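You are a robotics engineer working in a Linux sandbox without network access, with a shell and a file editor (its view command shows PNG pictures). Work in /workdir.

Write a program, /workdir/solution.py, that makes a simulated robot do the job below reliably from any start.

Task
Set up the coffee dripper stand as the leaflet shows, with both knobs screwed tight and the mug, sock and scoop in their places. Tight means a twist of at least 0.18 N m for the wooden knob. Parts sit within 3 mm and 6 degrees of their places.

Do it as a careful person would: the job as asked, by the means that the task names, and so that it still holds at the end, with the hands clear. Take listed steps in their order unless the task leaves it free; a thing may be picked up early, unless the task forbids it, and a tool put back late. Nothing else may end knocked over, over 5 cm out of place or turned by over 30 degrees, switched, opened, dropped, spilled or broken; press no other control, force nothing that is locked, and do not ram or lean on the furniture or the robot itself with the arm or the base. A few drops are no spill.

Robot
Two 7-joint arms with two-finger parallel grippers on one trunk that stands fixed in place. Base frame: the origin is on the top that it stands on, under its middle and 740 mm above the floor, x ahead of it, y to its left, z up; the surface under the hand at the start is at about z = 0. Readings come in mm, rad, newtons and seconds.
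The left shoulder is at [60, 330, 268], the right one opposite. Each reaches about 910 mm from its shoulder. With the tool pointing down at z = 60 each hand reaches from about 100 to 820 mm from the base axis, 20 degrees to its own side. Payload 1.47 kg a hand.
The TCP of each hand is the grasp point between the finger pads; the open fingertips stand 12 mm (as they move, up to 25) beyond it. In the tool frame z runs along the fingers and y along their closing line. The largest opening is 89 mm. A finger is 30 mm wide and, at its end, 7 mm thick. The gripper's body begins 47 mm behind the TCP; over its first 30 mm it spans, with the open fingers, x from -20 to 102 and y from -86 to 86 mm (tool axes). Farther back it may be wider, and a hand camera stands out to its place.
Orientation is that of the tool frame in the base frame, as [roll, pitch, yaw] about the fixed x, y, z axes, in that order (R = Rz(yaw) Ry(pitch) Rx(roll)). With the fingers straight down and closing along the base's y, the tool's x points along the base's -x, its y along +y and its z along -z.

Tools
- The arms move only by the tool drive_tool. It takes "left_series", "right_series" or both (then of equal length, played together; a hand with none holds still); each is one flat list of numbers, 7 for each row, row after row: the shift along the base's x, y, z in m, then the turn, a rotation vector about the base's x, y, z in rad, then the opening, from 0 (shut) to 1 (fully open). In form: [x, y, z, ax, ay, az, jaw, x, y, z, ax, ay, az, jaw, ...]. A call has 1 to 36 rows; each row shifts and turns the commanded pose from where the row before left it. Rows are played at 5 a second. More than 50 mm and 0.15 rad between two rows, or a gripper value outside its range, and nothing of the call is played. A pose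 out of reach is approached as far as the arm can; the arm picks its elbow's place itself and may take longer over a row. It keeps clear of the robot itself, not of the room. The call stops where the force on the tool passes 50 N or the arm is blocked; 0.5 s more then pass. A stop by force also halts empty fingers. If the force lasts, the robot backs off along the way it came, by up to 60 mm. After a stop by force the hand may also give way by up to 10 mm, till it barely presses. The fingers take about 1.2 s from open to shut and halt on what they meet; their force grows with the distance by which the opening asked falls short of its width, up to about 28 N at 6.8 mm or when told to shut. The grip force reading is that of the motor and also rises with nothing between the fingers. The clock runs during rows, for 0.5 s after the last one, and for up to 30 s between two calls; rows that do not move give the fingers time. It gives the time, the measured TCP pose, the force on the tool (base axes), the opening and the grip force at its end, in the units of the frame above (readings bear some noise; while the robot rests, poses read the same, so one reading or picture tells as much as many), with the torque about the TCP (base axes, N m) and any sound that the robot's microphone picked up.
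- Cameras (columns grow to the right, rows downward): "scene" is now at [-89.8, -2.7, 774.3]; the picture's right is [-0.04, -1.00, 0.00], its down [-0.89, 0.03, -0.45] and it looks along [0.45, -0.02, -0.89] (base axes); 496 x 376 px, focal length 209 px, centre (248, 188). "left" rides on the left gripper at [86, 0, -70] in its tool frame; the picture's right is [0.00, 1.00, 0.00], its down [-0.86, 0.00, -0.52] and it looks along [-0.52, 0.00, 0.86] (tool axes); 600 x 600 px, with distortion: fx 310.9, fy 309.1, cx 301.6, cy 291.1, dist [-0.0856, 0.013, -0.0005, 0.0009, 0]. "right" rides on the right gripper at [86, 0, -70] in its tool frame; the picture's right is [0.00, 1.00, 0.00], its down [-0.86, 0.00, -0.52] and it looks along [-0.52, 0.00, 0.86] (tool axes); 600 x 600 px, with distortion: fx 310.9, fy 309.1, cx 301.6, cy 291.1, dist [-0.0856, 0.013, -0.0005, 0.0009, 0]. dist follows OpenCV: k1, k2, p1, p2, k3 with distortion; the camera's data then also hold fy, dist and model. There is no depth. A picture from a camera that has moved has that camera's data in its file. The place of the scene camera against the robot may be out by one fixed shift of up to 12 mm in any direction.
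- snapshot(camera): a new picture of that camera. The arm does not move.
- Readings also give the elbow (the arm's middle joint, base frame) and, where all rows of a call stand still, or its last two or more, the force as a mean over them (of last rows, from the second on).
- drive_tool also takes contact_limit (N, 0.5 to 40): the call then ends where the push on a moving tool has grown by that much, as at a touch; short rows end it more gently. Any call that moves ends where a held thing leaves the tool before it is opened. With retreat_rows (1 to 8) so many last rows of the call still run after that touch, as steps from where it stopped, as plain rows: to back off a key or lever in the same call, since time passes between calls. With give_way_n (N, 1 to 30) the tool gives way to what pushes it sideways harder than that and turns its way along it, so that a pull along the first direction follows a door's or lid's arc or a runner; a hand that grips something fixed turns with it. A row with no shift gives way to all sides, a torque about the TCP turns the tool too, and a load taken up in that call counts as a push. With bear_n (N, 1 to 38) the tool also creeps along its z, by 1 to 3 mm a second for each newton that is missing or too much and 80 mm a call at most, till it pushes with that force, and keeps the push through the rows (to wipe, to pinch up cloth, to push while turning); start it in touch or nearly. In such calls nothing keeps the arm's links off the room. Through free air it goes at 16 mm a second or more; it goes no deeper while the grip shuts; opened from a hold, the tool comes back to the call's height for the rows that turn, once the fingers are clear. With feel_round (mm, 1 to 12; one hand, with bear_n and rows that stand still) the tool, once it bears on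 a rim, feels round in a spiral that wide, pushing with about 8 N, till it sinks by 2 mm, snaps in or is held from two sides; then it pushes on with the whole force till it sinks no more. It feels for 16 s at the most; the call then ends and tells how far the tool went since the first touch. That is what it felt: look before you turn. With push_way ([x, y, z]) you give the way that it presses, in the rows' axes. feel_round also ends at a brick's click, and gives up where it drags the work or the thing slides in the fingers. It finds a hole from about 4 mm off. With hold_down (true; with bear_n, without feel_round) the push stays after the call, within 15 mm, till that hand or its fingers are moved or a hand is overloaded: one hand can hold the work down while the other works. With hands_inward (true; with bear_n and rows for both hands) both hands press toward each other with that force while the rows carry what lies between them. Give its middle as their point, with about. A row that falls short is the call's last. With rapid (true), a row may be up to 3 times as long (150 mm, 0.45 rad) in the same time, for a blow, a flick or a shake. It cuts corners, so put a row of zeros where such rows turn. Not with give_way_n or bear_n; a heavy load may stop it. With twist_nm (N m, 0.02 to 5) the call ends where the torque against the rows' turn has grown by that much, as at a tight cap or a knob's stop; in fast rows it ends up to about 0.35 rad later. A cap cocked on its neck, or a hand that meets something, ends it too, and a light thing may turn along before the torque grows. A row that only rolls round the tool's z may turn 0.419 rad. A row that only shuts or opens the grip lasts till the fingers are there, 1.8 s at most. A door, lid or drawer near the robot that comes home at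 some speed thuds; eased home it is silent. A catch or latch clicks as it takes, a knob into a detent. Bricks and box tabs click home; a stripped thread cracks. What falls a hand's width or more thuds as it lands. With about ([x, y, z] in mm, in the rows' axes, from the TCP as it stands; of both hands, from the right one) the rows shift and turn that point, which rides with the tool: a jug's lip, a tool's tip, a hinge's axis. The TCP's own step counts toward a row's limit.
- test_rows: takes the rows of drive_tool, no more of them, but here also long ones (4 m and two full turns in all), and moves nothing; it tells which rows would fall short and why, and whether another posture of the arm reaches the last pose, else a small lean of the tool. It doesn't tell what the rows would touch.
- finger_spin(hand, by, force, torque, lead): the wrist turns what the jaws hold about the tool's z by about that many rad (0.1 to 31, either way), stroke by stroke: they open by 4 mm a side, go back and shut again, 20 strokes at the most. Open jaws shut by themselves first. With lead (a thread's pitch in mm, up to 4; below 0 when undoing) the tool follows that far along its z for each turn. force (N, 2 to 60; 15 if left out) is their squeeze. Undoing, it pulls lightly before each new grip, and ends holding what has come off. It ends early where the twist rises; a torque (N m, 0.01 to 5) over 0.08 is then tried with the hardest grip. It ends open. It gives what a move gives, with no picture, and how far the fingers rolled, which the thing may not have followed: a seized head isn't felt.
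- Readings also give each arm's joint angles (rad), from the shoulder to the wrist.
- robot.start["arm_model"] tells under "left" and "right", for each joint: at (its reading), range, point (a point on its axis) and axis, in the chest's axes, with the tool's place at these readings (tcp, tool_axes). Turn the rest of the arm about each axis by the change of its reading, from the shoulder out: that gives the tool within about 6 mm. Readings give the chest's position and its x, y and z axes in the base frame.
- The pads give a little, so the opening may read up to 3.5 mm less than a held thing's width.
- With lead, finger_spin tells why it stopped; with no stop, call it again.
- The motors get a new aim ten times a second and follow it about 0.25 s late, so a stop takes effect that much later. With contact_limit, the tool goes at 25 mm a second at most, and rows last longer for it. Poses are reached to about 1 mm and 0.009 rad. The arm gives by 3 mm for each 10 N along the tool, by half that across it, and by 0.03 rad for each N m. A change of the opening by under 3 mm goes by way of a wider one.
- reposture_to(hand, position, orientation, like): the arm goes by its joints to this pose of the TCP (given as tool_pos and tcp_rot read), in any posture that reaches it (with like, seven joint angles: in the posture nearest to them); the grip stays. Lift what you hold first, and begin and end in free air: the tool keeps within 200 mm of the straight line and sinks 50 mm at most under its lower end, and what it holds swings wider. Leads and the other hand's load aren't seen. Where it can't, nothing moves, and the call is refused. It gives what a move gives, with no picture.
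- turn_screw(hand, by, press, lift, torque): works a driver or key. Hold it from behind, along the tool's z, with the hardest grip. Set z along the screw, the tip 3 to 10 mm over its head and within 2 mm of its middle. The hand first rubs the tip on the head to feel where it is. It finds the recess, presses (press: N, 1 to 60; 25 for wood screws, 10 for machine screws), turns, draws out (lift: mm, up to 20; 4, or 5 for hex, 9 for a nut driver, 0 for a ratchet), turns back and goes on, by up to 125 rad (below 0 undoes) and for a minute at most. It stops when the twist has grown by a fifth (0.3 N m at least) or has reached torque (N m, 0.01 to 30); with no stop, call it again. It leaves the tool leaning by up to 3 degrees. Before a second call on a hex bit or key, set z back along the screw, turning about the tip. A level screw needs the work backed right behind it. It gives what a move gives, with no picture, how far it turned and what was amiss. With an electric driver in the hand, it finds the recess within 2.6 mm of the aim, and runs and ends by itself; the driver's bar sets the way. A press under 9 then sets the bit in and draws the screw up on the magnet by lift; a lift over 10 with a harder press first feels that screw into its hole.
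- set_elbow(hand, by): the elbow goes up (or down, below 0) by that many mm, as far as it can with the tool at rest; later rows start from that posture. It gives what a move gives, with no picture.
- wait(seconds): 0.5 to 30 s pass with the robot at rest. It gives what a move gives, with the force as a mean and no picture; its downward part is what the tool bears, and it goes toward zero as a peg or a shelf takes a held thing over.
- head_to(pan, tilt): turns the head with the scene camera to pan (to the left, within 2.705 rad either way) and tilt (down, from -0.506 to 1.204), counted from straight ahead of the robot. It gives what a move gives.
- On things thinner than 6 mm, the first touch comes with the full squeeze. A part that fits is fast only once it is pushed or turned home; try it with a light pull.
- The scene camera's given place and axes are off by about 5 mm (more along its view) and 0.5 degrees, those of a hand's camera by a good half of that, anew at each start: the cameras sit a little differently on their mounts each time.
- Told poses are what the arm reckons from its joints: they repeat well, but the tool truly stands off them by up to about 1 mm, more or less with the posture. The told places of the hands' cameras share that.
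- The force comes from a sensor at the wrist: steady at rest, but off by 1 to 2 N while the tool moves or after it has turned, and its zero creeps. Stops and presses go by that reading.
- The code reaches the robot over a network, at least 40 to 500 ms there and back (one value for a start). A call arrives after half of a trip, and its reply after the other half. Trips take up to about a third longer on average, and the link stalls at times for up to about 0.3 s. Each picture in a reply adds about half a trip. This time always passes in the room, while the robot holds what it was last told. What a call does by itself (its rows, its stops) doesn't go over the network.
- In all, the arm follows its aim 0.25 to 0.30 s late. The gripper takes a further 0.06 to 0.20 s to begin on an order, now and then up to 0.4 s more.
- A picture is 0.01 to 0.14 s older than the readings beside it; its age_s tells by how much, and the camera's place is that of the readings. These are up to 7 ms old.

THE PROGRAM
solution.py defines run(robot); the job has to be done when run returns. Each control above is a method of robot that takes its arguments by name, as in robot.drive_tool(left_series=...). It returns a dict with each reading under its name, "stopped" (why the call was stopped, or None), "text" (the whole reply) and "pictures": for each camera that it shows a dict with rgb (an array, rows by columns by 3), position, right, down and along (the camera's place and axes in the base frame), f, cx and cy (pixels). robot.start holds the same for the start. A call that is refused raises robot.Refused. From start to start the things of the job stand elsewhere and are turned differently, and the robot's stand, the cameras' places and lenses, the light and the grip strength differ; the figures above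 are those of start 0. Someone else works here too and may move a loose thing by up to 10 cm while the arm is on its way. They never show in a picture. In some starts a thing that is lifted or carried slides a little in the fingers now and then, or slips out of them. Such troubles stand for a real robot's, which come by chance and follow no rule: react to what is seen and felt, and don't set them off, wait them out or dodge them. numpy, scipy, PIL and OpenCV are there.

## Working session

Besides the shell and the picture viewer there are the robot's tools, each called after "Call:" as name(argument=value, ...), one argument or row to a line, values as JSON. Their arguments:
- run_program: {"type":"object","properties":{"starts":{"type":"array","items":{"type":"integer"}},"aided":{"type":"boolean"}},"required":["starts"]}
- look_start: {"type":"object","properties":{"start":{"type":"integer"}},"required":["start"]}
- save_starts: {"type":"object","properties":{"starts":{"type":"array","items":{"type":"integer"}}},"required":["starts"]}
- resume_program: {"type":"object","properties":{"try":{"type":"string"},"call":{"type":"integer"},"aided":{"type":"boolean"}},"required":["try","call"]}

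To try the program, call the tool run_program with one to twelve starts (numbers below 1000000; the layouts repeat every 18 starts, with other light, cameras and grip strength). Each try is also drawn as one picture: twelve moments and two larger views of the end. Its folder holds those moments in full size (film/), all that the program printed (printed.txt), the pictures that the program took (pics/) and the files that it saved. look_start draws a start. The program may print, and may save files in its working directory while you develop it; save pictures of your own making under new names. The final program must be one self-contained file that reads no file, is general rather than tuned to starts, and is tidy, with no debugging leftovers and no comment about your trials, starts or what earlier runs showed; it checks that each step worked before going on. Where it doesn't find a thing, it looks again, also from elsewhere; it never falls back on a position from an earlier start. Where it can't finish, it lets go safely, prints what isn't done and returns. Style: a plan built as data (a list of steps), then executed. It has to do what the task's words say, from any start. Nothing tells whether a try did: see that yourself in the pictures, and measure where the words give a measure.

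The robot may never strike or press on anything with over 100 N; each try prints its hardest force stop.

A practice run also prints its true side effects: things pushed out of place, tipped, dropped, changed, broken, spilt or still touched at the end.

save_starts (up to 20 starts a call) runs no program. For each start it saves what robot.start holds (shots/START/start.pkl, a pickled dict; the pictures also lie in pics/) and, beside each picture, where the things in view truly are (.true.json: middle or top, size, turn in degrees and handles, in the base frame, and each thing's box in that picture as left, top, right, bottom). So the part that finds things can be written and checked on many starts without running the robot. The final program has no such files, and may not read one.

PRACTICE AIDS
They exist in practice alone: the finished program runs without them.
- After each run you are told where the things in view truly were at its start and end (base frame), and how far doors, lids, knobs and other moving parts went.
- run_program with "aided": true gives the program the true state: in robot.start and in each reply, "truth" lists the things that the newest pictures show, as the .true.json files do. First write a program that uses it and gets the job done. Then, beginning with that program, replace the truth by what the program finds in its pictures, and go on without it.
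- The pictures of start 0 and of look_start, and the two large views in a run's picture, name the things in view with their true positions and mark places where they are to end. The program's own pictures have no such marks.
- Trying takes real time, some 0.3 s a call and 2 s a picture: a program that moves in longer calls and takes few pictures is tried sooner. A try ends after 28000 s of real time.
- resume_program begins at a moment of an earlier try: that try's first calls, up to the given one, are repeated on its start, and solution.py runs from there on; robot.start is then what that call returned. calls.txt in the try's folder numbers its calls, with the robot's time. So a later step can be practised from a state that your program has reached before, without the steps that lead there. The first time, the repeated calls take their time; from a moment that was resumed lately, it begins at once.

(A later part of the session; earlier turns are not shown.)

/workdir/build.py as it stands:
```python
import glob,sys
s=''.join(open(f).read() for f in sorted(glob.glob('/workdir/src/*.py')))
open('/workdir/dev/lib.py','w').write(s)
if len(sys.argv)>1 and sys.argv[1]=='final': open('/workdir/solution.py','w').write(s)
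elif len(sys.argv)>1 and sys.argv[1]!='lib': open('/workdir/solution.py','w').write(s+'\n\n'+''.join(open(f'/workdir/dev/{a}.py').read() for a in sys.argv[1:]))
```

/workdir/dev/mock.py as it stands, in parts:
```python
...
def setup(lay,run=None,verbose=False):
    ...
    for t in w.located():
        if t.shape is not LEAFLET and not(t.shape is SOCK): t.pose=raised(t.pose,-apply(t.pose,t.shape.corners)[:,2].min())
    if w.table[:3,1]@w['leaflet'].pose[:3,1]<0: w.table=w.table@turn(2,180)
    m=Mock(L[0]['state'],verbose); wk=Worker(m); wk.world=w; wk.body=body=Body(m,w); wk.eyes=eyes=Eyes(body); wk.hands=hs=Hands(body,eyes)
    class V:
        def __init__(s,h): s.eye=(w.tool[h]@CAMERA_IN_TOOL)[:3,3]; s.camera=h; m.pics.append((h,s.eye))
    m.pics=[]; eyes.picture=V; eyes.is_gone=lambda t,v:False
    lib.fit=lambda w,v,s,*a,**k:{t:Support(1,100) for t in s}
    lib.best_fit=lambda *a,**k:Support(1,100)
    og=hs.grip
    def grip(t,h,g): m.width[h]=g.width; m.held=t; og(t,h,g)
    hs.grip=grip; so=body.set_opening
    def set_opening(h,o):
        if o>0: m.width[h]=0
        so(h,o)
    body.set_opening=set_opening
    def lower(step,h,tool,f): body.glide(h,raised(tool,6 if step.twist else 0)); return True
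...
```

```bash
cd /workdir; sed -n 175,240p runs/025_start158/calls.txt | cut -c1-200; cat src/30_parts.py
```

```text
175 316.4 s snapshot
176 319.5 s drive_tool
177 321.3 s drive_tool
178 321.4 s snapshot
179 321.7 s snapshot
180 326.4 s reposture_to
181 328.0 s reposture_to
182 329.7 s reposture_to
183 331.7 s reposture_to
184 331.8 s snapshot
185 337.2 s reposture_to
186 338.4 s reposture_to
187 340.8 s reposture_to
188 349.1 s reposture_to
189 352.2 s reposture_to
190 353.1 s reposture_to
191 361.9 s reposture_to
192 366.4 s reposture_to
193 368.9 s reposture_to
194 372.1 s reposture_to
195 372.2 s snapshot
196 381.4 s reposture_to
197 383.0 s reposture_to
198 383.8 s reposture_to
199 386.4 s reposture_to
200 386.5 s snapshot
201 390.0 s reposture_to
202 391.5 s drive_tool
203 391.6 s snapshot
204 392.6 s drive_tool
205 394.8 s drive_tool
206 394.9 s snapshot
207 397.5 s drive_tool
208 398.8 s drive_tool
209 401.0 s drive_tool
210 406.0 s reposture_to
211 407.6 s reposture_to
212 409.6 s reposture_to
213 411.4 s reposture_to
214 411.5 s snapshot
215 413.9 s reposture_to
216 416.2 s reposture_to
217 416.3 s snapshot
218 419.1 s reposture_to
219 419.2 s snapshot
220 432.4 s reposture_to
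221 433.4 s reposture_to
222 433.5 s snapshot
223 436.8 s reposture_to
224 436.9 s snapshot
225 440.8 s reposture_to
226 442.1 s reposture_to
227 442.2 s snapshot
228 447.5 s drive_tool
229 448.5 s drive_tool
230 453.0 s drive_tool
231 453.1 s snapshot
232 453.3 s snapshot
233 455.9 s drive_tool
234 457.8 s drive_tool
235 457.9 s snapshot
236 458.2 s snapshot


# ----------------------------------------------------------------------------------------------------- the things

@dataclass
class Grasp:
    pose: np.ndarray
    width: float
    opening: float
    cost: float = 0.0
    for_turning: bool = False


def pinches(point, down, closing, reach, leans, width, opening, slide=12.0, cost=0.0, for_turning=False):
    """Grasps at a point, one pair for each lean; the lowest finger corner passes the point by `reach` along `down`."""
    point, down, closing = (np.array(v, float) for v in (point, down, closing))
    along, found = np.cross(closing, down), []
    for lean in leans:
        cos, sin = np.cos(np.radians(lean)), np.sin(np.radians(lean))
        approach = down * cos + along * sin
        tcp = point - down * (tip_reach(width) * cos + 16 * abs(sin) - reach) - along * slide * sin
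        for y in (closing, -closing):
            pose = make_pose(tcp, np.c_[np.cross(y, approach), y, approach])
            found.append(Grasp(pose, width, opening, cost + abs(lean) / 100, for_turning))
    return found


class Shape:
    """A kind of thing in its own frame: what it looks like, how it can lie on a table and where it can be held.

    pieces maps a colour to convex solids, and holes are cut out of them. It is laid out on one of the directions in
    downs or stood at one of the heights, and may fall on those in falls. twins are the poses in which it is the same,
    lookalikes those that only a close look tells apart.
    """

    def __init__(self, pieces, holes=(), downs=(-Z,), heights=(), falls=(), twins=(), lookalikes=(), spins=False,
                 balls=(), grasps=()):
        self.solids = [solid for solids in pieces.values() for solid in solids]
        self.colours = [colour for colour, solids in pieces.items() for _ in solids]
        self.holes, self.grasps, self.spins = list(holes), list(grasps), spins
        self.twins, self.lookalikes = [np.eye(4), *twins], list(lookalikes)
        self.balls = np.concatenate(balls) if len(balls) else np.zeros((0, 4))
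        self.corners = np.concatenate([solid.corners for solid in self.solids])
        self.centre = (self.corners.min(0) + self.corners.max(0)) / 2
        self.radius = norm(self.corners - self.centre, axis=1).max()
        self.rests = [self.resting_on(np.array(down, float)) for down in (*downs, *falls)]
        self.starts = self.rests[:len(downs)] + [shift(z=height) for height in heights]
        self.lies = self.starts + self.rests[len(downs):]
        self.dots, self.normals, self.dot_colours, self.dot_area = self.sprinkle(700)
        edges = [(*edge, colour, isinstance(piece, Hole)) for piece, colour in itertools.zip_longest(
            self.solids + self.holes, self.colours, fillvalue=self.colours[0]) for edge in piece.edges()]
        self.edge_ends, self.edge_faces, self.edge_away, self.edge_colours, self.edge_is_rim = map(np.array, zip(*edges))

    def resting_on(self, down):
        faces = ConvexHull(self.corners).equations
        face = faces[np.argmax(faces[:, :3] @ down)]
        return make_pose((0, 0, -face[3]), Rotation.align_vectors([-Z], [face[:3]])[0].as_matrix())

    def sprinkle(self, count):
        """Points spread evenly over the outer surface, with their normals, colours and the area that each stands for."""
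        triangles, normals, owners = [], [], []
        for index, solid in enumerate(self.solids):
            hull = ConvexHull(solid.corners)
            triangles += list(solid.corners[hull.simplices])
            normals += list(hull.equations[:, :3])
            owners += [index] * len(hull.simplices)
        triangles = np.array(triangles)
        areas = norm(np.cross(triangles[:, 1] - triangles[:, 0], triangles[:, 2] - triangles[:, 0]), axis=1) / 2
        pick, depth, side = evenly_spread(count).T
        chosen = np.searchsorted(np.cumsum(areas), pick * areas.sum())
        shares = np.c_[1 - depth ** 0.5, depth ** 0.5 * (1 - side), depth ** 0.5 * side]
        dots = np.einsum("nk,nkj->nj", shares, triangles[chosen])
        normals = np.array(normals)[chosen]
        keep = np.ones(count, bool)
        for solid in self.solids:
            keep &= ~solid.contains(dots + 0.5 * normals)
        for hole in self.holes:
            keep &= ~hole.contains(dots - 0.5 * normals)
        colours = np.array(self.colours)[np.array(owners)[chosen]]
        return dots[keep], normals[keep], colours[keep], areas.sum() / count

    def distance(self, points):
        distance = np.min([solid.distance(points) for solid in self.solids], axis=0)
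        for hole in self.holes:
            distance = np.maximum(distance, -hole.distance(points))
        return distance

    def first_hit(self, origin, rays):
        """The least t at which origin + t * ray is inside the material."""
        spans = [hole.crossing(origin, rays) for hole in self.holes]
        first = np.full(len(rays), np.inf)
        for solid in self.solids:
            enter, leave = solid.crossing(origin, rays)
            for hole_enter, hole_leave in spans:
                enter = np.where((hole_enter <= enter + 1e-6) & (enter <= hole_leave), hole_leave, enter)
            first = np.where((enter < leave - 1e-6) & (leave > 0), np.minimum(first, enter), first)
        return first


class Hole(Solid):
    """A convex cut between two rims; each rim is an edge that cameras can see, unless it is marked as faint."""

    def __init__(self, mouth, floor, through=False, faint=False):
        outward = unit(mouth.mean(0) - floor.mean(0))
        super().__init__(np.r_[mouth + 30 * outward, mouth, floor - 30 * through * outward], round_=len(mouth) > 4)
        self.rims = [] if faint else [mouth, floor] if through else [mouth]

    def edges(self):
        always_shown = np.array([[0, 0, 0, 1.0], [0, 0, 0, -1.0]])
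        return [(np.array([start, end]), always_shown, rim.mean(0) - (start + end) / 2)
                for rim in self.rims for start, end in zip(rim, np.roll(rim, 1, 0))]


def bevelled(half, z, bevel=1.0):
    return [(x, y, z) for x, y in quartered([(half, half - bevel), (half - bevel, half)])]


def round_grasps(point, azimuths, reach, leans, width, opening, **options):
    """Pinches from above across a thing that is round about its z."""
    return [grasp for azimuth in azimuths
            for grasp in pinches(point, -Z, direction(azimuth), reach, leans, width, opening, **options)]


POST_X, POST_Y, BASE_HEIGHT, TOP_HEIGHT = 68.0, 5.0, 22.0, 14.0
TENON, SHOULDER_HEIGHT, STUD_TIP = 15.0, 200.0, 222.0
SCOOP_HOLE = (68.0, -44.0)

BASE = Shape(
    {"red wood": [box((-95, 95), (-65, 65), (0, BASE_HEIGHT))]},
    holes=[Hole(square(6.65, BASE_HEIGHT, x, POST_Y), square(6.65, 5, x, POST_Y)) for x in (-POST_X, POST_X)] + [
        Hole(ring(5.4, BASE_HEIGHT, *SCOOP_HOLE, 16), ring(5.4, 6, *SCOOP_HOLE, 16)),
        Hole(ring(30.75, BASE_HEIGHT, 0, POST_Y), ring(30.75, 18, 0, POST_Y), faint=True)],
    lookalikes=[turn(2, 180)],
    balls=[ball_row((-88, y, 11), (88, y, 11), 15, 9) for y in (-58, 58)]
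    + [ball_row((x, -46, 11), (x, 46, 11), 8, 9) for x in (-88, 88)],
    grasps=[grasp for y, width in ((48.4, 33.2), (-43.4, 43.2))
            for grasp in pinches((0, y, BASE_HEIGHT), -Z, Y, 3.7, (0,), width, width + 17, for_turning=True)])

MUG = Shape(
    {"blue": [lathe([(25.5, 0), (28.5, 3), (28.5, 66)]), rod((28, 0, 55), (46.2, 0, 55), 2.5),
              rod((48.4, 0, 53), (48.4, 0, 22), 2.5), rod((28, 0, 17), (46.2, 0, 20), 2.5)]},
    holes=[Hole(ring(26, 66), ring(26, 3), faint=True)],
    falls=[(0.5, 0.87, 0), (0.5, -0.87, 0), Z], lookalikes=[turn(2, yaw) for yaw in range(24, 360, 24)],
    balls=[np.c_[ring(19, z, count=8), np.full(8, 10)] for z in (10, 33, 56)] + [ball_row((45, 0, 22), (45, 0, 52), 3, 8)],
    grasps=round_grasps((0, 0, 48), (60, 75, 90, 105, 120), 10, (0, 20, -20, 45, -45), 57, 82, for_turning=True)
    + [grasp for side in (57, -57) for grasp in pinches(
        (0, 0, 36), direction(side), direction(side + 90), 10, (0, 30, -30, 55, -55), 57, 82, cost=1)])

POST = Shape(
    {"light wood": [Solid(bevelled(10, TENON) + bevelled(10, SHOULDER_HEIGHT)),
                    Solid(bevelled(5.8, 0, 0.5) + bevelled(6.5, 1, 0.5) + bevelled(6.5, TENON, 0.5))],
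     "brass": [lathe([(3, SHOULDER_HEIGHT), (3, STUD_TIP)], count=16)]},
    downs=[X], twins=[turn(2, angle) for angle in (90, 180, 270)], lookalikes=[shift(z=215) @ turn(1, 180)],
    balls=[ball_row((0, 0, 25), (0, 0, 190), 12, 11), ball_row((0, 0, 7), (0, 0, 215), 2, 7)],
    grasps=[grasp for side in (0, 90, 180, 270) for off in (0, 22, -22, 42, -42) for grasp in pinches(
        (0, 0, 113 + off), direction(side), direction(side + 90), 8.5, (0, 15, 30, 45, -20), 20, 40, cost=abs(off) / 25)])

TOP = Shape(
    {"red wood": [prism(quartered([(88, 12), (86, 17), (81, 19)]), (0, TOP_HEIGHT)),
                  prism(quartered([(47, 19), (26, 45.5)]), (0, TOP_HEIGHT))]},
    holes=[Hole(ring(r, TOP_HEIGHT, x, count=n), ring(r, 0, x, count=n), through=True)
           for r, x, n in ((30, 0, 32), (3.65, POST_X, 12), (3.65, -POST_X, 12))],
    twins=[turn(2, 180)],
    balls=[ball_row((-79, y, 7), (79, y, 7), 10, 9) for y in (-11, 11)] + [np.c_[ring(39, 7, count=14), np.full(14, 9)]],
    grasps=[grasp for side in (1, -1) for grasp in pinches((0, side * 35.7, 7), -Z, Y, 5.5, (0,), 20.6, 36)]
    + [grasp for side in (1, -1) for grasp in pinches((side * 66, 0, 7), -Z, Y, 5.5, (0, 20, -20, 40, -40), 38, 54, cost=1.5)])

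KNOB = Shape(
    {"red wood": [lathe([(11.5, 0), (13.8, 3), (13.8, 19), (11, 25)], count=24)]},
    holes=[Hole(ring(3.2, 0, count=12), ring(3.2, 9, count=12)), Hole(ring(10.8, 25, count=24), ring(10.8, 24.9, count=24))],
    falls=[X, Z], spins=True, balls=[ball_row((0, 0, 12.5), (0, 0, 12.5), 1, 12.5)],
    grasps=round_grasps((0, 0, 12.5), range(0, 180, 30), 5.5, (0,), 27.5, 46, for_turning=True)
    + round_grasps((0, 0, 12.5), range(0, 180, 30), 9, (18, -18), 27.5, 46, cost=1.5)
    + round_grasps((0, 0, 12.5), range(0, 180, 45), 11, (45, -45), 27.5, 50, slide=25, cost=2)
    + pinches((0, 0, 12.5), Z, Y, 11, (45, -45), 27.5, 50, slide=25))

SOCK = Shape(
    {"cloth": [lathe([(36, 0), (37, 1.5), (37, 3.5), (36, 5)]), lathe([(28, 0), (15, -68), (5, -80)])],
     "light wood": [rod((0, -50, 9), (0, -95, 9), 7, 16)]},
    holes=[Hole(ring(27, 5), ring(13, -66), faint=True)],
    downs=[(0.89, -0.33, -0.31), (-0.89, -0.33, -0.31)], heights=(92, 81), falls=[Z],
    lookalikes=[turn(2, 139), turn(2, -139)],
    balls=[np.c_[ring(33, 3, count=12), np.full(12, 5)], ball_row((0, -45, 9), (0, -88, 9), 4, 7),
           [(0, 0, -12, 26), (0, 0, -35, 21), (0, 0, -55, 17), (0, 0, -68, 12)]],
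    grasps=[grasp for roll in (0, 20, -20, 40, -40, 55, -55, 70, -70, 85, -85, 180) for grasp in pinches(
        (0, -71, 9), apply(turn(1, roll), -Z), apply(turn(1, roll), X), 8, (0, 20, -20, 40, -40), 14, 34,
        cost=abs(roll) / 200, for_turning=True)]
    + [grasp for side in (-45, -20, 5, 175, 200, 225) for grasp in pinches(
        (0, 0, -44), direction(side), direction(side + 90), 12, (0, 18, -18, 36, -36), 44, 66, slide=0, cost=3)])

BOWL = shift(z=94) @ turn(0, -90)
SCOOP = Shape(
    {"light wood": [lathe([(3, 0), (5, 2.5), (5, 80)], count=16), lathe([(17, -10), (17, -2), (15.5, 5), (12, 10)], BOWL)]},
    holes=[Hole(apply(BOWL, ring(13.8, -10)), apply(BOWL, ring(10, 6))),
           Hole(apply(BOWL, ring(10.8, 10)), apply(BOWL, ring(10.8, 9.9)))],
    downs=[(0, -1, -0.07), (0, 1, -0.07)], lookalikes=[turn(2, 180)],
    balls=[ball_row((0, 0, 5), (0, 0, 72), 7, 5), [(x, 0, 94 + z, 10) for x in (-6, 6) for z in (-6, 6)]],
    grasps=[grasp for side in (1, -1) for grasp in pinches((0, 0, 94), side * Y, X, 7, (0, 20, -20, 35, -35, 50, -50), 34, 52,
                                                           slide=16)]
    + [grasp for side in (1, -1) for z in (62, 45) for grasp in pinches(
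        (0, 0, z), side * Y, X, 6, (0, 20, -20, 35, -35), 10, 28, cost=1.5)]
    + [grasp for side in range(0, 360, 20) for grasp in pinches(
        (0, 0, 55), direction(side), direction(side + 90), 17, (15, 30, 40), 10, 30, slide=0, cost=0.3, for_turning=True)])

BEAKER = Shape({"clay": [lathe([(31, 0), (34.5, 6), (34.5, 92)])]}, holes=[Hole(ring(30, 92), ring(30, 6), faint=True)],
               spins=True)

BLOCK = Shape({"red wood": [box((-30, 30), (-30, 30), (0, 26))]})

SHEET, SHEET_HALF = shift(y=-96.5) @ turn(0, -30) @ shift(z=153), np.array([210.0, 153.0])
LEAFLET = Shape({"paper": [box((-210, 210), (0, 3), (-153, 153), SHEET)]}, downs=(), heights=(0,))
LEAFLET_PROP = [box((-210, 210), (-60, 97), (0, 40)), box((-210, 210), (0, 97), (0, 160)),
                box((-210, 210), (40, 70), (0, 262))]


@dataclass(eq=False)
class Thing:
    """A thing in the room, and once it sits on the base its pose on that, the seat.

    While a hand holds it, in_tool is its pose in that hand's tool frame and width the fingers' opening; width is None
    once it is no longer known how it hangs in them.
    """
    name: str
    shape: Shape
    pose: np.ndarray = None
    holder: str = None
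    in_tool: np.ndarray = None
    width: float = None
    seat: np.ndarray = None

    @property
    def centre(self):
        return apply(self.pose, self.shape.centre)

    @property
    def pivot(self):
        """The point, in its own frame, about which it is apt to turn."""
        return self.shape.centre if self.seat is None else np.zeros(3)
```

```bash
cd /workdir/dev; export OMP_NUM_THREADS=1 OPENBLAS_NUM_THREADS=1; (timeout 550 python3 mock.py 14 3 > /tmp/m1.txt 2>&1 &) ; timeout 550 python3 mock.py 9 6 > /tmp/m2.txt 2>&1; sleep 20; cat /tmp/m1.txt /tmp/m2.txt
```

```text
Traceback (most recent call last):
  File "/workdir/dev/mock.py", line 62, in <module>
    with contextlib.redirect_stdout(b): wk.carry_out(st)
                                        ~~~~~~~~~~~~^^^^
  File "/workdir/dev/lib.py", line 2513, in carry_out
    self.persist(step.title, lambda: self.advance(step))
    ~~~~~~~~~~~~^^^^^^^^^^^^^^^^^^^^^^^^^^^^^^^^^^^^^^^^
  File "/workdir/dev/lib.py", line 2390, in persist
    if action():
       ~~~~~~^^
  File "/workdir/dev/lib.py", line 2513, in <lambda>
    self.persist(step.title, lambda: self.advance(step))
                                     ~~~~~~~~~~~~^^^^^^
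  File "/workdir/dev/lib.py", line 2521, in advance
    self.carry(step, thing)
    ~~~~~~~~~~^^^^^^^^^^^^^
  File "/workdir/dev/lib.py", line 2547, in carry
    self.fit_in(step, thing, leg)
    ~~~~~~~~~~~^^^^^^^^^^^^^^^^^^
  File "/workdir/dev/lib.py", line 2557, in fit_in
    if not eyes.measure_load(thing, apply(self.goal(step), (0, 0, step.depth * (thing.shape is not SOCK)))):
           ~~~~~~~~~~~~~~~~~^^^^^^^^^^^^^^^^^^^^^^^^^^^^^^^^^^^^^^^^^^^^^^^^^^^^^^^^^^^^^^^^^^^^^^^^^^^^^^^
  File "/workdir/dev/lib.py", line 1907, in measure_load
    support = self.measure_on_stand(thing, views)
  File "/workdir/dev/lib.py", line 1793, in measure_on_stand
    if thing.holder and all(view.camera == thing.holder or len(outline(self.world, view, thing)[0]) < 10 for view in views):
                        ~~~^^^^^^^^^^^^^^^^^^^^^^^^^^^^^^^^^^^^^^^^^^^^^^^^^^^^^^^^^^^^^^^^^^^^^^^^^^^^^^^^^^^^^^^^^^^^^^^^
  File "/workdir/dev/lib.py", line 1793, in <genexpr>
    if thing.holder and all(view.camera == thing.holder or len(outline(self.world, view, thing)[0]) < 10 for view in views):
                                                               ~~~~~~~^^^^^^^^^^^^^^^^^^^^^^^^^
  File "/workdir/dev/lib.py", line 1515, in outline
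    shape, pose = thing.shape, view.pose_of(thing)
                               ^^^^^^^^^^^^
AttributeError: 'V' object has no attribute 'pose_of'
Traceback (most recent call last):
  File "/workdir/dev/mock.py", line 62, in <module>
    with contextlib.redirect_stdout(b): wk.carry_out(st)
                                        ~~~~~~~~~~~~^^^^
  File "/workdir/dev/lib.py", line 2513, in carry_out
    self.persist(step.title, lambda: self.advance(step))
    ~~~~~~~~~~~~^^^^^^^^^^^^^^^^^^^^^^^^^^^^^^^^^^^^^^^^
  File "/workdir/dev/lib.py", line 2390, in persist
    if action():
       ~~~~~~^^
  File "/workdir/dev/lib.py", line 2513, in <lambda>
    self.persist(step.title, lambda: self.advance(step))
                                     ~~~~~~~~~~~~^^^^^^
  File "/workdir/dev/lib.py", line 2521, in advance
    self.carry(step, thing)
    ~~~~~~~~~~^^^^^^^^^^^^^
  File "/workdir/dev/lib.py", line 2547, in carry
    self.fit_in(step, thing, leg)
    ~~~~~~~~~~~^^^^^^^^^^^^^^^^^^
  File "/workdir/dev/lib.py", line 2557, in fit_in
    if not eyes.measure_load(thing, apply(self.goal(step), (0, 0, step.depth * (thing.shape is not SOCK)))):
           ~~~~~~~~~~~~~~~~~^^^^^^^^^^^^^^^^^^^^^^^^^^^^^^^^^^^^^^^^^^^^^^^^^^^^^^^^^^^^^^^^^^^^^^^^^^^^^^^
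  File "/workdir/dev/lib.py", line 1907, in measure_load
    support = self.measure_on_stand(thing, views)
  File "/workdir/dev/lib.py", line 1793, in measure_on_stand
    if thing.holder and all(view.camera == thing.holder or len(outline(self.world, view, thing)[0]) < 10 for view in views):
                        ~~~^^^^^^^^^^^^^^^^^^^^^^^^^^^^^^^^^^^^^^^^^^^^^^^^^^^^^^^^^^^^^^^^^^^^^^^^^^^^^^^^^^^^^^^^^^^^^^^^
  File "/workdir/dev/lib.py", line 1793, in <genexpr>
    if thing.holder and all(view.camera == thing.holder or len(outline(self.world, view, thing)[0]) < 10 for view in views):
                                                               ~~~~~~~^^^^^^^^^^^^^^^^^^^^^^^^^
  File "/workdir/dev/lib.py", line 1515, in outline
    shape, pose = thing.shape, view.pose_of(thing)
                               ^^^^^^^^^^^^
AttributeError: 'V' object has no attribute 'pose_of'
```

```bash
cd /workdir/dev; sed -i 's/^    lib.best_fit=lambda \*a,\*\*k:Support(1,100)/    lib.best_fit=lambda *a,**k:Support(1,100); lib.outline=lambda *a,**k:(np.zeros((20,3)),)/' mock.py; export OMP_NUM_THREADS=1 OPENBLAS_NUM_THREADS=1; (timeout 550 python3 mock.py 14 3 > /tmp/m1.txt 2>&1 &) ; timeout 550 python3 mock.py 9 6 > /tmp/m2.txt 2>&1; sleep 30; cat /tmp/m1.txt /tmp/m2.txt | tail -30; cd ..; python3 build.py logged r_full
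```

```text
14 ['block'] base:(35 25)7/5s mug:r/10h/5s post A:l/11h/8s post B:l/12h/4s top:l/14h/5s knob A:rs/17h/17s knob B:rs/18h/78s sock:l/11h/6s scoop:ll(0 120)(0 11)/35h/39s1['the left arm cannot get there with the scoop'] | sim 685 cpu 171
9  base:5/3s mug:l/10h/5s post A:r/9h/9s post B:lr/18h/6s top:l/10h/3s knob A:ls/11h/17s knob B:ls/9h/6s sock:l/14h/6s scoop:l(0 75)/26h/23s | sim 635 cpu 87
6 ['beaker'] base:7/3s mug:l/12h/7s post B:l/9h/10s post A:l/16h/4s top:l/14h/9s knob A:rs/11h/13s knob B:ls/10h/8s sock:l/15h/8s scoop:l(0 90)/21h/16s | sim 608 cpu 83
```

Call:
run_program(
  starts=[176,171,184,168,162,174,175,177,178,179,165,172],
  aided=true,
)

```text
start 176: the program ran to its end; ended at 370 s after 213 calls; force stops 0; side effects: none; picture: runs/026_start176/film.png
truly, at the start (base frame, mm): dripper base middle [186.0, 206.0, 11.0], turned 119.0 degrees; dripper post middle [292.0, 62.0, 10.0], turned 132.0 degrees; dripper post middle [287.0, -32.0, 10.0], turned 141.0 degrees; dripper top middle [-112.0, 349.0, 7.0], turned -32.0 degrees; enamel mug middle [527.0, -57.0, 33.0], turned 155.0 degrees; cotton coffee sock middle [246.0, -205.0, 60.0], turned 124.0 degrees; coffee scoop middle [3.0, 526.0, 9.0], turned -100.0 degrees; wooden knob middle [-74.0, 208.0, 13.0], turned -40.0 degrees; wooden knob middle [-5.0, 209.0, 13.0], turned 52.0 degrees; clay beaker middle [222.0, -221.0, 46.0], turned 132.0 degrees
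truly, at the end (base frame, mm): dripper base middle [241.0, 200.0, 11.0], turned 119.0 degrees; dripper post middle [204.0, 257.0, 118.0], turned 119.0 degrees; dripper post middle [264.0, 85.0, 10.0], turned 122.0 degrees; dripper top middle [-112.0, 349.0, 7.0], turned -32.0 degrees; enamel mug middle [249.0, 199.0, 51.0], turned 1.0 degrees; cotton coffee sock middle [246.0, -205.0, 60.0], turned 124.0 degrees; coffee scoop middle [3.0, 526.0, 9.0], turned -100.0 degrees; wooden knob middle [-74.0, 208.0, 13.0], turned -40.0 degrees; wooden knob middle [-5.0, 209.0, 13.0], turned 52.0 degrees; clay beaker middle [222.0, -221.0, 46.0], turned 132.0 degrees
left post into its socket: the post A slipped out of the fingers
   !! 183 reposture_to stopped (left hand): the held thing left the tool; the commanded pose is now the measured one
left post into its socket: no way was found to carry the post A
left post into its socket: no way was found to carry the post A
left post into its socket: no way was found to carry the post A
left post into its socket: no way was found to carry the post A
left post into its socket: no way was found to carry the post A
left post into its socket: no way was found to carry the post A
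left post into its socket: no way was found to carry the post A
left post into its socket: no way was found to carry the post A
left post into its socket: no way was found to carry the post A
left post into its socket: no way was found to carry the post A
left post into its socket: no way was found to carry the post A
left post into its socket: no way was found to carry the post A
left post into its socket: no way was found to carry the post A
Giving up: left post into its socket: out of attempts
Not done: left post into its socket; top over the studs; left knob screwed tight; right knob screwed tight; sock into the top; scoop into its hole
cpu 126 pics 68
VERDICT mug [1 1 0] t0 y1; post A [  -6  -53 -108] t90; post B [0 0 0] t0; top [-349  151 -207] t0; knob A [-275   71 -220] t0; knob B [-209  -48 -220] t0; sock [ -16 -417 -129] t0 y5; scoop [-244  245  -52] t86 y141

start 171: the program ran to its end; ended at 1131 s after 590 calls; force stops 0; side effects: none; picture: runs/026_start171/film.png
truly, at the start (base frame, mm): dripper base middle [376.0, 59.0, 11.0], turned -160.0 degrees; dripper post middle [199.0, 8.0, 10.0], turned 44.0 degrees; dripper post middle [151.0, -41.0, 10.0], turned 38.0 degrees; dripper top middle [459.0, 276.0, 7.0], turned 147.0 degrees; enamel mug middle [335.0, -204.0, 33.0], turned 51.0 degrees; cotton coffee sock middle [80.0, -129.0, 60.0], turned -1.0 degrees; coffee scoop middle [746.0, 316.0, 8.0], turned -3.0 degrees; wooden knob middle [574.0, 396.0, 13.0], turned 25.0 degrees; wooden knob middle [551.0, 43.0, 13.0], turned 53.0 degrees; scoop block middle [698.0, 251.0, 13.0], turned 40.0 degrees; leaflet middle [354.0, 568.0, 133.0], turned 34.0 degrees; clay beaker middle [80.0, -100.0, 46.0], turned 7.0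 degrees
truly, at the end (base frame, mm): dripper base middle [376.0, 58.0, 11.0], turned -159.0 degrees; dripper post middle [441.0, 77.0, 118.0], turned 18.0 degrees; dripper post middle [314.0, 29.0, 118.0], turned 18.0 degrees; dripper top middle [377.0, 53.0, 214.0], turned -159.0 degrees; enamel mug middle [380.0, 65.0, 51.0], turned 80.0 degrees; cotton coffee sock middle [367.0, 81.0, 189.0], turned -160.0 degrees; coffee scoop middle [297.0, 74.0, 62.0], turned -158.0 degrees; wooden knob middle [314.0, 29.0, 233.0], turned -146.0 degrees; wooden knob middle [441.0, 77.0, 233.0], turned -119.0 degrees; inner terrace door middle [-378.0, 270.0, 625.0], slid to 1150.0 (shut 0.0, open 2200.0); middle terrace door middle [-418.0, 298.0, 626.0], slid to 0.0 (shut 0.0, open 1120.0)
truly, parts that move: inner terrace door slides from 0 (shut) to 2200 (open) mm: 1150 at the start, 1150 to 1150 on the way, 1150 at the end; middle terrace door slides from 0 (shut) to 1120 (open) mm: 0 at the start, 0 to 0 on the way, 0 at the end
right post into its socket: the post B has shifted in the fingers
The dripper stand is set up.
cpu 219 pics 123
VERDICT mug [1 1 0] t0 y-2; post A [ 0 -1  0] t0; post B [0 0 0] t0; top [-1  0  0] t0; knob A [ 0 -1  0] t0; knob B [0 0 0] t0; sock [0 1 0] t0 y-1; scoop [ 0 -1  0] t0 y1

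start 184: the program ran to its end; ended at 1018 s after 539 calls; force stops 0; side effects: none; picture: runs/026_start184/film.png
truly, at the start (base frame, mm): dripper base middle [347.0, 152.0, 11.0], turned -126.0 degrees; dripper post middle [285.0, -27.0, 10.0], turned 33.0 degrees; dripper post middle [254.0, -128.0, 10.0], turned 59.0 degrees; dripper top middle [479.0, 350.0, 7.0], turned -53.0 degrees; enamel mug middle [436.0, -53.0, 33.0], turned -51.0 degrees; cotton coffee sock middle [97.0, -175.0, 53.0], turned -35.0 degrees; coffee scoop middle [608.0, 186.0, 9.0], turned 25.0 degrees; wooden knob middle [577.0, 111.0, 13.0], turned -82.0 degrees; wooden knob middle [603.0, 48.0, 13.0], turned -119.0 degrees; leaflet middle [373.0, 555.0, 133.0], turned 41.0 degrees; scoop block middle [679.0, 283.0, 13.0], turned 45.0 degrees; clay beaker middle [86.0, -104.0, 46.0], turned 60.0 degrees
truly, at the end (base frame, mm): dripper base middle [346.0, 152.0, 11.0], turned -127.0 degrees; dripper post middle [310.0, 95.0, 118.0], turned 50.0 degrees; dripper post middle [391.0, 203.0, 118.0], turned 141.0 degrees; dripper top middle [351.0, 149.0, 214.0], turned -127.0 degrees; enamel mug middle [346.0, 160.0, 51.0], turned 113.0 degrees; cotton coffee sock middle [328.0, 166.0, 189.0], turned -128.0 degrees; coffee scoop middle [271.0, 124.0, 62.0], turned -127.0 degrees; wooden knob middle [391.0, 203.0, 233.0], turned 136.0 degrees; wooden knob middle [310.0, 95.0, 234.0], turned 109.0 degrees; inner terrace door middle [-378.0, 270.0, 625.0], slid to 1150.0 (shut 0.0, open 2200.0); middle terrace door middle [-418.0, 298.0, 626.0], slid to 0.0 (shut 0.0, open 1120.0)
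truly, parts that move: inner terrace door slides from 0 (shut) to 2200 (open) mm: 1150 at the start, 1150 to 1150 on the way, 1150 at the end; middle terrace door slides from 0 (shut) to 1120 (open) mm: 0 at the start, 0 to 0 on the way, 0 at the end
mug into the recess: the mug is not where it was
The dripper stand is set up.
cpu 227 pics 122
VERDICT mug [1 1 0] t0 y-1; post A [0 0 0] t0; post B [1 0 0] t0; top [1 0 0] t0; knob A [0 0 0] t0; knob B [1 0 0] t0; sock [1 0 0] t0 y-1; scoop [1 0 0] t0 y0

start 168: the program ran to its end; ended at 1039 s after 532 calls; force stops 0; side effects: none; picture: runs/026_start168/film.png
truly, at the start (base frame, mm): dripper base middle [334.0, 93.0, 11.0], turned 41.0 degrees; dripper post middle [288.0, -93.0, 10.0], turned 36.0 degrees; dripper post middle [203.0, -112.0, 10.0], turned 47.0 degrees; dripper top middle [600.0, 346.0, 7.0], turned -139.0 degrees; enamel mug middle [200.0, -222.0, 33.0], turned -142.0 degrees; cotton coffee sock middle [71.0, 97.0, 15.0], turned -123.0 degrees; coffee scoop middle [752.0, 321.0, 9.0], turned -132.0 degrees; wooden knob middle [281.0, 210.0, 13.0], turned -2.0 degrees; wooden knob middle [537.0, 72.0, 13.0], turned -14.0 degrees; leaflet middle [330.0, 557.0, 133.0], turned 36.0 degrees; scoop block middle [679.0, 283.0, 13.0], turned 45.0 degrees
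truly, at the end (base frame, mm): dripper base middle [338.0, 93.0, 11.0], turned 45.0 degrees; dripper post middle [286.0, 49.0, 118.0], turned -48.0 degrees; dripper post middle [382.0, 144.0, 118.0], turned 133.0 degrees; dripper top middle [333.0, 97.0, 214.0], turned 45.0 degrees; enamel mug middle [338.0, 86.0, 51.0], turned -73.0 degrees; cotton coffee sock middle [354.0, 75.0, 189.0], turned 44.0 degrees; coffee scoop middle [417.0, 110.0, 62.0], turned 46.0 degrees; wooden knob middle [286.0, 49.0, 233.0], turned 25.0 degrees; wooden knob middle [382.0, 143.0, 234.0], turned 29.0 degrees; leaflet middle [330.0, 557.0, 133.0], turned 36.0 degrees
sock into the top: the left arm cannot get there with the sock
The dripper stand is set up.
cpu 214 pics 119
VERDICT mug [0 0 0] t0 y1; post A [0 1 0] t0; post B [-1 -1  0] t0; top [-1  0  0] t0; knob A [0 1 0] t0; knob B [-1 -2  0] t0; sock [-1 -1  0] t0 y-1; scoop [0 0 0] t0 y1

start 162: the program ran to its end; ended at 1615 s after 827 calls; force stops 0; side effects: none; picture: runs/026_start162/film.png
truly, at the start (base frame, mm): dripper base middle [194.0, 159.0, 11.0], turned 143.0 degrees; dripper post middle [214.0, -31.0, 10.0], turned 48.0 degrees; dripper post middle [182.0, -102.0, 10.0], turned 45.0 degrees; dripper top middle [347.0, 319.0, 7.0], turned -146.0 degrees; enamel mug middle [204.0, -267.0, 33.0], turned -47.0 degrees; cotton coffee sock middle [380.0, 66.0, 15.0], turned 176.0 degrees; coffee scoop middle [558.0, 120.0, 9.0], turned -17.0 degrees; wooden knob middle [460.0, -106.0, 13.0], turned -75.0 degrees; wooden knob middle [401.0, 215.0, 13.0], turned -40.0 degrees; scoop block middle [679.0, 283.0, 13.0], turned 45.0 degrees; leaflet middle [282.0, 536.0, 133.0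], turned 47.0 degrees
truly, at the end (base frame, mm): dripper base middle [194.0, 159.0, 11.0], turned 92.0 degrees; dripper post middle [192.0, 92.0, 118.0], turned 2.0 degrees; dripper post middle [186.0, 227.0, 118.0], turned 90.0 degrees; dripper top middle [188.0, 160.0, 214.0], turned 92.0 degrees; enamel mug middle [200.0, 155.0, 51.0], turned -27.0 degrees; cotton coffee sock middle [217.0, 160.0, 189.0], turned 93.0 degrees; coffee scoop middle [234.0, 229.0, 62.0], turned 92.0 degrees; wooden knob middle [192.0, 92.0, 233.0], turned 4.0 degrees; wooden knob middle [186.0, 227.0, 233.0], turned -49.0 degrees; leaflet middle [282.0, 536.0, 133.0], turned 47.0 degrees; scoop block middle [679.0, 283.0, 13.0], turned 45.0 degrees
left post into its socket: the post A did not go in
left post into its socket: the post A did not go in
right post into its socket: the post B is not where it was
right knob screwed tight: the right arm cannot get there with the knob B
scoop into its hole: the scoop slipped out of the fingers
scoop into its hole: the scoop turned over in the fingers
scoop into its hole: the scoop has shifted in the fingers
The dripper stand is set up.
cpu 316 pics 136
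VERDICT mug [1 1 0] t0 y0; post A [1 1 0] t0; post B [-1  0  0] t0; top [-1  1  0] t0; knob A [1 1 0] t0; knob B [-1  0  0] t0; sock [-1  0  0] t0 y1; scoop [-2  1  0] t0 y0

start 174: the program ran to its end; ended at 2467 s after 1586 calls; force stops 0; side effects: none; picture: runs/026_start174/film.png
truly, at the start (base frame, mm): dripper base middle [176.0, 154.0, 11.0], turned 57.0 degrees; dripper post middle [254.0, -18.0, 10.0], turned 94.0 degrees; dripper post middle [186.0, -66.0, 10.0], turned 89.0 degrees; dripper top middle [169.0, 434.0, 7.0], turned -180.0 degrees; enamel mug middle [390.0, -164.0, 33.0], turned 5.0 degrees; cotton coffee sock middle [152.0, -175.0, 60.0], turned 97.0 degrees; coffee scoop middle [370.0, 240.0, 9.0], turned 77.0 degrees; wooden knob middle [330.0, 316.0, 13.0], turned 10.0 degrees; wooden knob middle [406.0, 471.0, 13.0], turned -100.0 degrees; scoop block middle [330.0, 530.0, 13.0], turned 90.0 degrees
truly, at the end (base frame, mm): dripper base middle [175.0, 154.0, 11.0], turned 57.0 degrees; dripper post middle [134.0, 100.0, 118.0], turned 57.0 degrees; dripper post middle [321.0, 193.0, 26.0], turned -95.0 degrees; dripper top middle [169.0, 434.0, 7.0], turned -180.0 degrees; enamel mug middle [177.0, 148.0, 51.0], turned -61.0 degrees; cotton coffee sock middle [152.0, -175.0, 60.0], turned 97.0 degrees; coffee scoop middle [370.0, 240.0, 9.0], turned 77.0 degrees; wooden knob middle [330.0, 316.0, 13.0], turned 10.0 degrees; wooden knob middle [406.0, 471.0, 13.0], turned -100.0 degrees
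right post into its socket: the post B cannot be made out in the hand
right post into its socket: the post B is not where it was
right post into its socket: the post B has shifted in the fingers
right post into its socket: the post B did not go in
right post into its socket: the post B did not go in
right post into its socket: the post B did not go in
right post into its socket: the post B did not go in
right post into its socket: the post B did not go in
right post into its socket: the post B did not go in
right post into its socket: the post B did not go in
right post into its socket: the post B did not go in
right post into its socket: the post B did not go in
right post into its socket: the post B did not go in
right post into its socket: the post B did not go in
Giving up: right post into its socket: out of attempts
   !! 1584 reposture_to heard: thud
Not done: right post into its socket; top over the studs; left knob screwed tight; right knob screwed tight; sock into the top; scoop into its hole
cpu 183 pics 87
VERDICT mug [1 0 0] t0 y1; post A [0 0 0] t0; post B [-3  1 37] t179; top [  -2  277 -207] t0; knob A [ 196  216 -220] t0; knob B [ 122  102 -220] t0; sock [ -43 -316 -129] t0 y40; scoop [121  53 -52] t86 y20

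start 175: the program ran to its end; ended at 1167 s after 549 calls; force stops 0; side effects: none; picture: runs/026_start175/film.png
truly, at the start (base frame, mm): dripper base middle [351.0, 65.0, 11.0], turned -46.0 degrees; dripper post middle [212.0, 4.0, 10.0], turned 42.0 degrees; dripper post middle [232.0, -129.0, 10.0], turned 65.0 degrees; dripper top middle [565.0, 247.0, 7.0], turned -39.0 degrees; enamel mug middle [168.0, -241.0, 33.0], turned -65.0 degrees; cotton coffee sock middle [75.0, -116.0, 60.0], turned 46.0 degrees; coffee scoop middle [416.0, 283.0, 9.0], turned -135.0 degrees; wooden knob middle [715.0, 166.0, 13.0], turned 43.0 degrees; wooden knob middle [783.0, 330.0, 13.0], turned -71.0 degrees; leaflet middle [386.0, 549.0, 133.0], turned 45.0 degrees; scoop block middle [679.0, 283.0, 13.0], turned 45.0 degrees
truly, at the end (base frame, mm): dripper base middle [352.0, 64.0, 11.0], turned -46.0 degrees; dripper post middle [403.0, 19.0, 118.0], turned -49.0 degrees; dripper post middle [308.0, 116.0, 118.0], turned 132.0 degrees; dripper top middle [356.0, 68.0, 214.0], turned 134.0 degrees; enamel mug middle [345.0, 64.0, 51.0], turned -165.0 degrees; cotton coffee sock middle [335.0, 48.0, 189.0], turned -46.0 degrees; coffee scoop middle [368.0, -14.0, 62.0], turned -45.0 degrees; wooden knob middle [308.0, 116.0, 233.0], turned -19.0 degrees; wooden knob middle [403.0, 19.0, 233.0], turned -73.0 degrees; leaflet middle [386.0, 549.0, 133.0], turned 45.0 degrees
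The dripper stand is set up.
cpu 223 pics 120
VERDICT mug [ 0 -1  0] t0 y0; post A [0 0 0] t0; post B [0 0 0] t0; top [0 1 0] t0; knob A [0 0 0] t0; knob B [0 0 0] t0; sock [0 1 0] t0 y0; scoop [0 1 0] t0 y1

start 177: the program ran to its end; ended at 1546 s after 736 calls; force stops 0; side effects: none; picture: runs/026_start177/film.png
truly, at the start (base frame, mm): dripper base middle [140.0, 102.0, 11.0], turned 95.0 degrees; dripper post middle [244.0, -39.0, 10.0], turned 143.0 degrees; dripper post middle [388.0, -57.0, 10.0], turned 131.0 degrees; dripper top middle [-110.0, 227.0, 7.0], turned 68.0 degrees; enamel mug middle [456.0, 102.0, 33.0], turned -52.0 degrees; cotton coffee sock middle [559.0, -156.0, 15.0], turned 103.0 degrees; coffee scoop middle [207.0, 278.0, 9.0], turned -144.0 degrees; wooden knob middle [295.0, 222.0, 13.0], turned -115.0 degrees; clay beaker middle [389.0, -219.0, 46.0], turned 135.0 degrees
truly, at the end (base frame, mm): dripper base middle [139.0, 103.0, 11.0], turned 96.0 degrees; dripper post middle [140.0, 35.0, 118.0], turned 93.0 degrees; dripper post middle [127.0, 170.0, 118.0], turned -87.0 degrees; dripper top middle [133.0, 103.0, 214.0], turned -84.0 degrees; enamel mug middle [144.0, 99.0, 51.0], turned -24.0 degrees; cotton coffee sock middle [162.0, 104.0, 189.0], turned 95.0 degrees; coffee scoop middle [175.0, 175.0, 62.0], turned 96.0 degrees; wooden knob middle [140.0, 35.0, 233.0], turned -15.0 degrees; wooden knob middle [127.0, 170.0, 233.0], turned -27.0 degrees
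truly, parts that move: inner terrace door slides from 0 (shut) to 2200 (open) mm: 1150 at the start, 1150 to 1150 on the way, 1150 at the end; middle terrace door slides from 0 (shut) to 1120 (open) mm: 0 at the start, 0 to 0 on the way, 0 at the end
mug into the recess: the mug is not where it was
right post into its socket: the post B did not go in
scoop into its hole: the left arm cannot get there with the scoop
scoop into its hole: the left arm cannot get there with the scoop
scoop into its hole: the scoop cannot be moved that way
scoop into its hole: the left arm cannot get there with the scoop
The dripper stand is set up.
cpu 399 pics 141
VERDICT mug [0 1 0] t0 y-1; post A [-1  0  0] t0; post B [0 0 0] t0; top [-1  1  0] t0; knob A [-1  0  0] t0; knob B [0 0 0] t0; sock [-1 -2  0] t0 y-1; scoop [-1  0  0] t0 y0

start 178: the program ran to its end; ended at 1061 s after 547 calls; force stops 0; side effects: none; picture: runs/026_start178/film.png
truly, at the start (base frame, mm): dripper base middle [250.0, 139.0, 11.0], turned -11.0 degrees; dripper post middle [231.0, -47.0, 10.0], turned 41.0 degrees; dripper post middle [157.0, -64.0, 10.0], turned 49.0 degrees; dripper top middle [524.0, 274.0, 7.0], turned 131.0 degrees; enamel mug middle [197.0, -310.0, 33.0], turned 133.0 degrees; cotton coffee sock middle [130.0, -178.0, 60.0], turned 17.0 degrees; coffee scoop middle [607.0, 226.0, 9.0], turned 15.0 degrees; wooden knob middle [388.0, 22.0, 13.0], turned -7.0 degrees; wooden knob middle [613.0, 123.0, 13.0], turned 48.0 degrees; leaflet middle [369.0, 519.0, 133.0], turned 41.0 degrees; clay beaker middle [122.0, -150.0, 46.0], turned 25.0 degrees; scoop block middle [679.0, 283.0, 13.0], turned 45.0 degrees
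truly, at the end (base frame, mm): dripper base middle [255.0, 136.0, 11.0], turned -10.0 degrees; dripper post middle [189.0, 153.0, 118.0], turned 78.0 degrees; dripper post middle [322.0, 129.0, 118.0], turned -13.0 degrees; dripper top middle [255.0, 142.0, 214.0], turned -10.0 degrees; enamel mug middle [248.0, 131.0, 51.0], turned -129.0 degrees; cotton coffee sock middle [250.0, 114.0, 189.0], turned -9.0 degrees; coffee scoop middle [314.0, 82.0, 62.0], turned -9.0 degrees; wooden knob middle [189.0, 153.0, 233.0], turned -35.0 degrees; wooden knob middle [322.0, 130.0, 233.0], turned 29.0 degrees; leaflet middle [369.0, 519.0, 133.0], turned 41.0 degrees
The dripper stand is set up.
cpu 244 pics 124
VERDICT mug [-1 -1  0] t0 y0; post A [0 0 0] t0; post B [-1  0  0] t0; top [-1  1  0] t0; knob A [0 0 0] t0; knob B [-1  1  0] t0; sock [-1  2  0] t0 y1; scoop [0 1 0] t0 y1

start 179: the program ran to its end; ended at 1087 s after 558 calls; force stops 0; side effects: none; picture: runs/026_start179/film.png
truly, at the start (base frame, mm): dripper base middle [341.0, 126.0, 11.0], turned 171.0 degrees; dripper post middle [162.0, 46.0, 10.0], turned 54.0 degrees; dripper post middle [230.0, -140.0, 10.0], turned 38.0 degrees; dripper top middle [574.0, 218.0, 7.0], turned 150.0 degrees; enamel mug middle [420.0, -112.0, 33.0], turned 86.0 degrees; cotton coffee sock middle [146.0, -255.0, 15.0], turned -97.0 degrees; coffee scoop middle [675.0, 441.0, 9.0], turned -149.0 degrees; wooden knob middle [571.0, 41.0, 13.0], turned 135.0 degrees; wooden knob middle [475.0, 36.0, 13.0], turned -52.0 degrees; scoop block middle [679.0, 283.0, 13.0], turned 45.0 degrees; leaflet middle [293.0, 558.0, 133.0], turned 46.0 degrees
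truly, at the end (base frame, mm): dripper base middle [335.0, 128.0, 11.0], turned 121.0 degrees; dripper post middle [365.0, 67.0, 118.0], turned 28.0 degrees; dripper post middle [296.0, 183.0, 118.0], turned 118.0 degrees; dripper top middle [330.0, 125.0, 214.0], turned -59.0 degrees; enamel mug middle [342.0, 126.0, 51.0], turned 3.0 degrees; cotton coffee sock middle [356.0, 141.0, 189.0], turned 120.0 degrees; coffee scoop middle [337.0, 208.0, 62.0], turned 121.0 degrees; wooden knob middle [296.0, 183.0, 233.0], turned -23.0 degrees; wooden knob middle [365.0, 67.0, 233.0], turned 52.0 degrees; leaflet middle [293.0, 558.0, 133.0], turned 46.0 degrees
truly, parts that move: inner terrace door slides from 0 (shut) to 2200 (open) mm: 1150 at the start, 1150 to 1150 on the way, 1150 at the end; middle terrace door slides from 0 (shut) to 1120 (open) mm: 0 at the start, 0 to 0 on the way, 0 at the end
sock into the top: the sock has shifted in the fingers
The dripper stand is set up.
cpu 252 pics 126
VERDICT mug [0 0 0] t0 y1; post A [-1  0  0] t0; post B [ 0 -1  0] t0; top [-1  0  0] t0; knob A [-1  0  0] t0; knob B [ 0 -1  0] t0; sock [0 1 0] t0 y-1; scoop [-1 -1  0] t0 y0

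start 165: the program ran to its end; ended at 1461 s after 613 calls; force stops 0; side effects: none; picture: runs/026_start165/film.png
truly, at the start (base frame, mm): dripper base middle [431.0, 90.0, 11.0], turned 42.0 degrees; dripper post middle [338.0, -72.0, 10.0], turned 39.0 degrees; dripper post middle [186.0, -7.0, 10.0], turned 51.0 degrees; dripper top middle [528.0, 318.0, 7.0], turned 19.0 degrees; enamel mug middle [197.0, -315.0, 33.0], turned -94.0 degrees; cotton coffee sock middle [173.0, 175.0, 15.0], turned -157.0 degrees; coffee scoop middle [350.0, 222.0, 9.0], turned -64.0 degrees; wooden knob middle [765.0, 324.0, 13.0], turned -60.0 degrees; wooden knob middle [609.0, 217.0, 13.0], turned -122.0 degrees; leaflet middle [324.0, 508.0, 133.0], turned 60.0 degrees; scoop block middle [679.0, 283.0, 13.0], turned 45.0 degrees; clay beaker middle [64.0, -106.0, 46.0], turned 45.0 degrees
truly, at the end (base frame, mm): dripper base middle [429.0, 90.0, 11.0], turned 41.0 degrees; dripper post middle [375.0, 49.0, 118.0], turned -52.0 degrees; dripper post middle [477.0, 138.0, 118.0], turned 38.0 degrees; dripper top middle [425.0, 93.0, 214.0], turned -139.0 degrees; enamel mug middle [428.0, 83.0, 51.0], turned -79.0 degrees; cotton coffee sock middle [444.0, 72.0, 189.0], turned 41.0 degrees; coffee scoop middle [509.0, 102.0, 62.0], turned 40.0 degrees; wooden knob middle [477.0, 137.0, 234.0], turned 38.0 degrees; wooden knob middle [375.0, 49.0, 233.0], turned -100.0 degrees; leaflet middle [324.0, 508.0, 133.0], turned 60.0 degrees
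The dripper stand is set up.
cpu 244 pics 131
VERDICT mug [0 0 0] t0 y-1; post A [1 0 0] t0; post B [0 0 0] t0; top [-1 -1  0] t0; knob A [1 0 0] t0; knob B [ 0 -1  0] t0; sock [-1  0  0] t0 y0; scoop [0 1 0] t0 y-1

start 172: the program ran to its end; ended at 399 s after 213 calls; force stops 0; side effects: none; picture: runs/026_start172/film.png
truly, at the start (base frame, mm): dripper base middle [384.0, -11.0, 11.0], turned -14.0 degrees; dripper post middle [196.0, -19.0, 10.0], turned 49.0 degrees; dripper post middle [212.0, -143.0, 10.0], turned 44.0 degrees; dripper top middle [514.0, 297.0, 7.0], turned -136.0 degrees; enamel mug middle [217.0, -238.0, 33.0], turned -56.0 degrees; cotton coffee sock middle [-40.0, -162.0, 15.0], turned -132.0 degrees; coffee scoop middle [587.0, 166.0, 9.0], turned 91.0 degrees; wooden knob middle [520.0, 59.0, 13.0], turned 106.0 degrees; wooden knob middle [796.0, 253.0, 13.0], turned -40.0 degrees; leaflet middle [418.0, 528.0, 133.0], turned 45.0 degrees; scoop block middle [679.0, 283.0, 13.0], turned 45.0 degrees; clay beaker middle [64.0, -106.0, 46.0], turned 45.0 degrees
truly, at the end (base frame, mm): dripper base middle [384.0, -11.0, 11.0], turned -14.0 degrees; dripper post middle [196.0, -19.0, 10.0], turned 49.0 degrees; dripper post middle [249.0, -97.0, 27.0], turned 143.0 degrees; dripper top middle [514.0, 297.0, 7.0], turned -136.0 degrees; enamel mug middle [380.0, -16.0, 51.0], turned -128.0 degrees; cotton coffee sock middle [-40.0, -162.0, 15.0], turned -132.0 degrees; coffee scoop middle [587.0, 166.0, 9.0], turned 91.0 degrees; wooden knob middle [520.0, 59.0, 13.0], turned 106.0 degrees; wooden knob middle [796.0, 253.0, 13.0], turned -40.0 degrees; leaflet middle [418.0, 528.0, 133.0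], turned 45.0 degrees; scoop block middle [679.0, 283.0, 13.0], turned 45.0 degrees
left post into its socket: the post A slipped out of the fingers
left post into its socket: the post A is not where it was
left post into its socket: the post A is not where it was
left post into its socket: the post A is not where it was
left post into its socket: the post A is not where it was
left post into its socket: the post A is not where it was
left post into its socket: the post A is not where it was
left post into its socket: the post A is not where it was
left post into its socket: the post A is not where it was
left post into its socket: the post A is not where it was
left post into its socket: the post A is not where it was
left post into its socket: the post A is not where it was
left post into its socket: the post A is not where it was
left post into its socket: the post A is not where it was
Giving up: left post into its socket: out of attempts
Not done: left post into its socket; right post into its socket; top over the studs; left knob screwed tight; right knob screwed tight; sock into the top; scoop into its hole
cpu 109 pics 70
VERDICT mug [ 2 -2  0] t0 y5; post A [ -70 -107  -91] t101; post B [-202  -74  -91] t101; top [ 129  303 -207] t0; knob A [ 201   49 -220] t0; knob B [  69   82 -220] t0; sock [-418 -128 -174] t72 y-118; scoop [148 236 -52] t86 y105
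```

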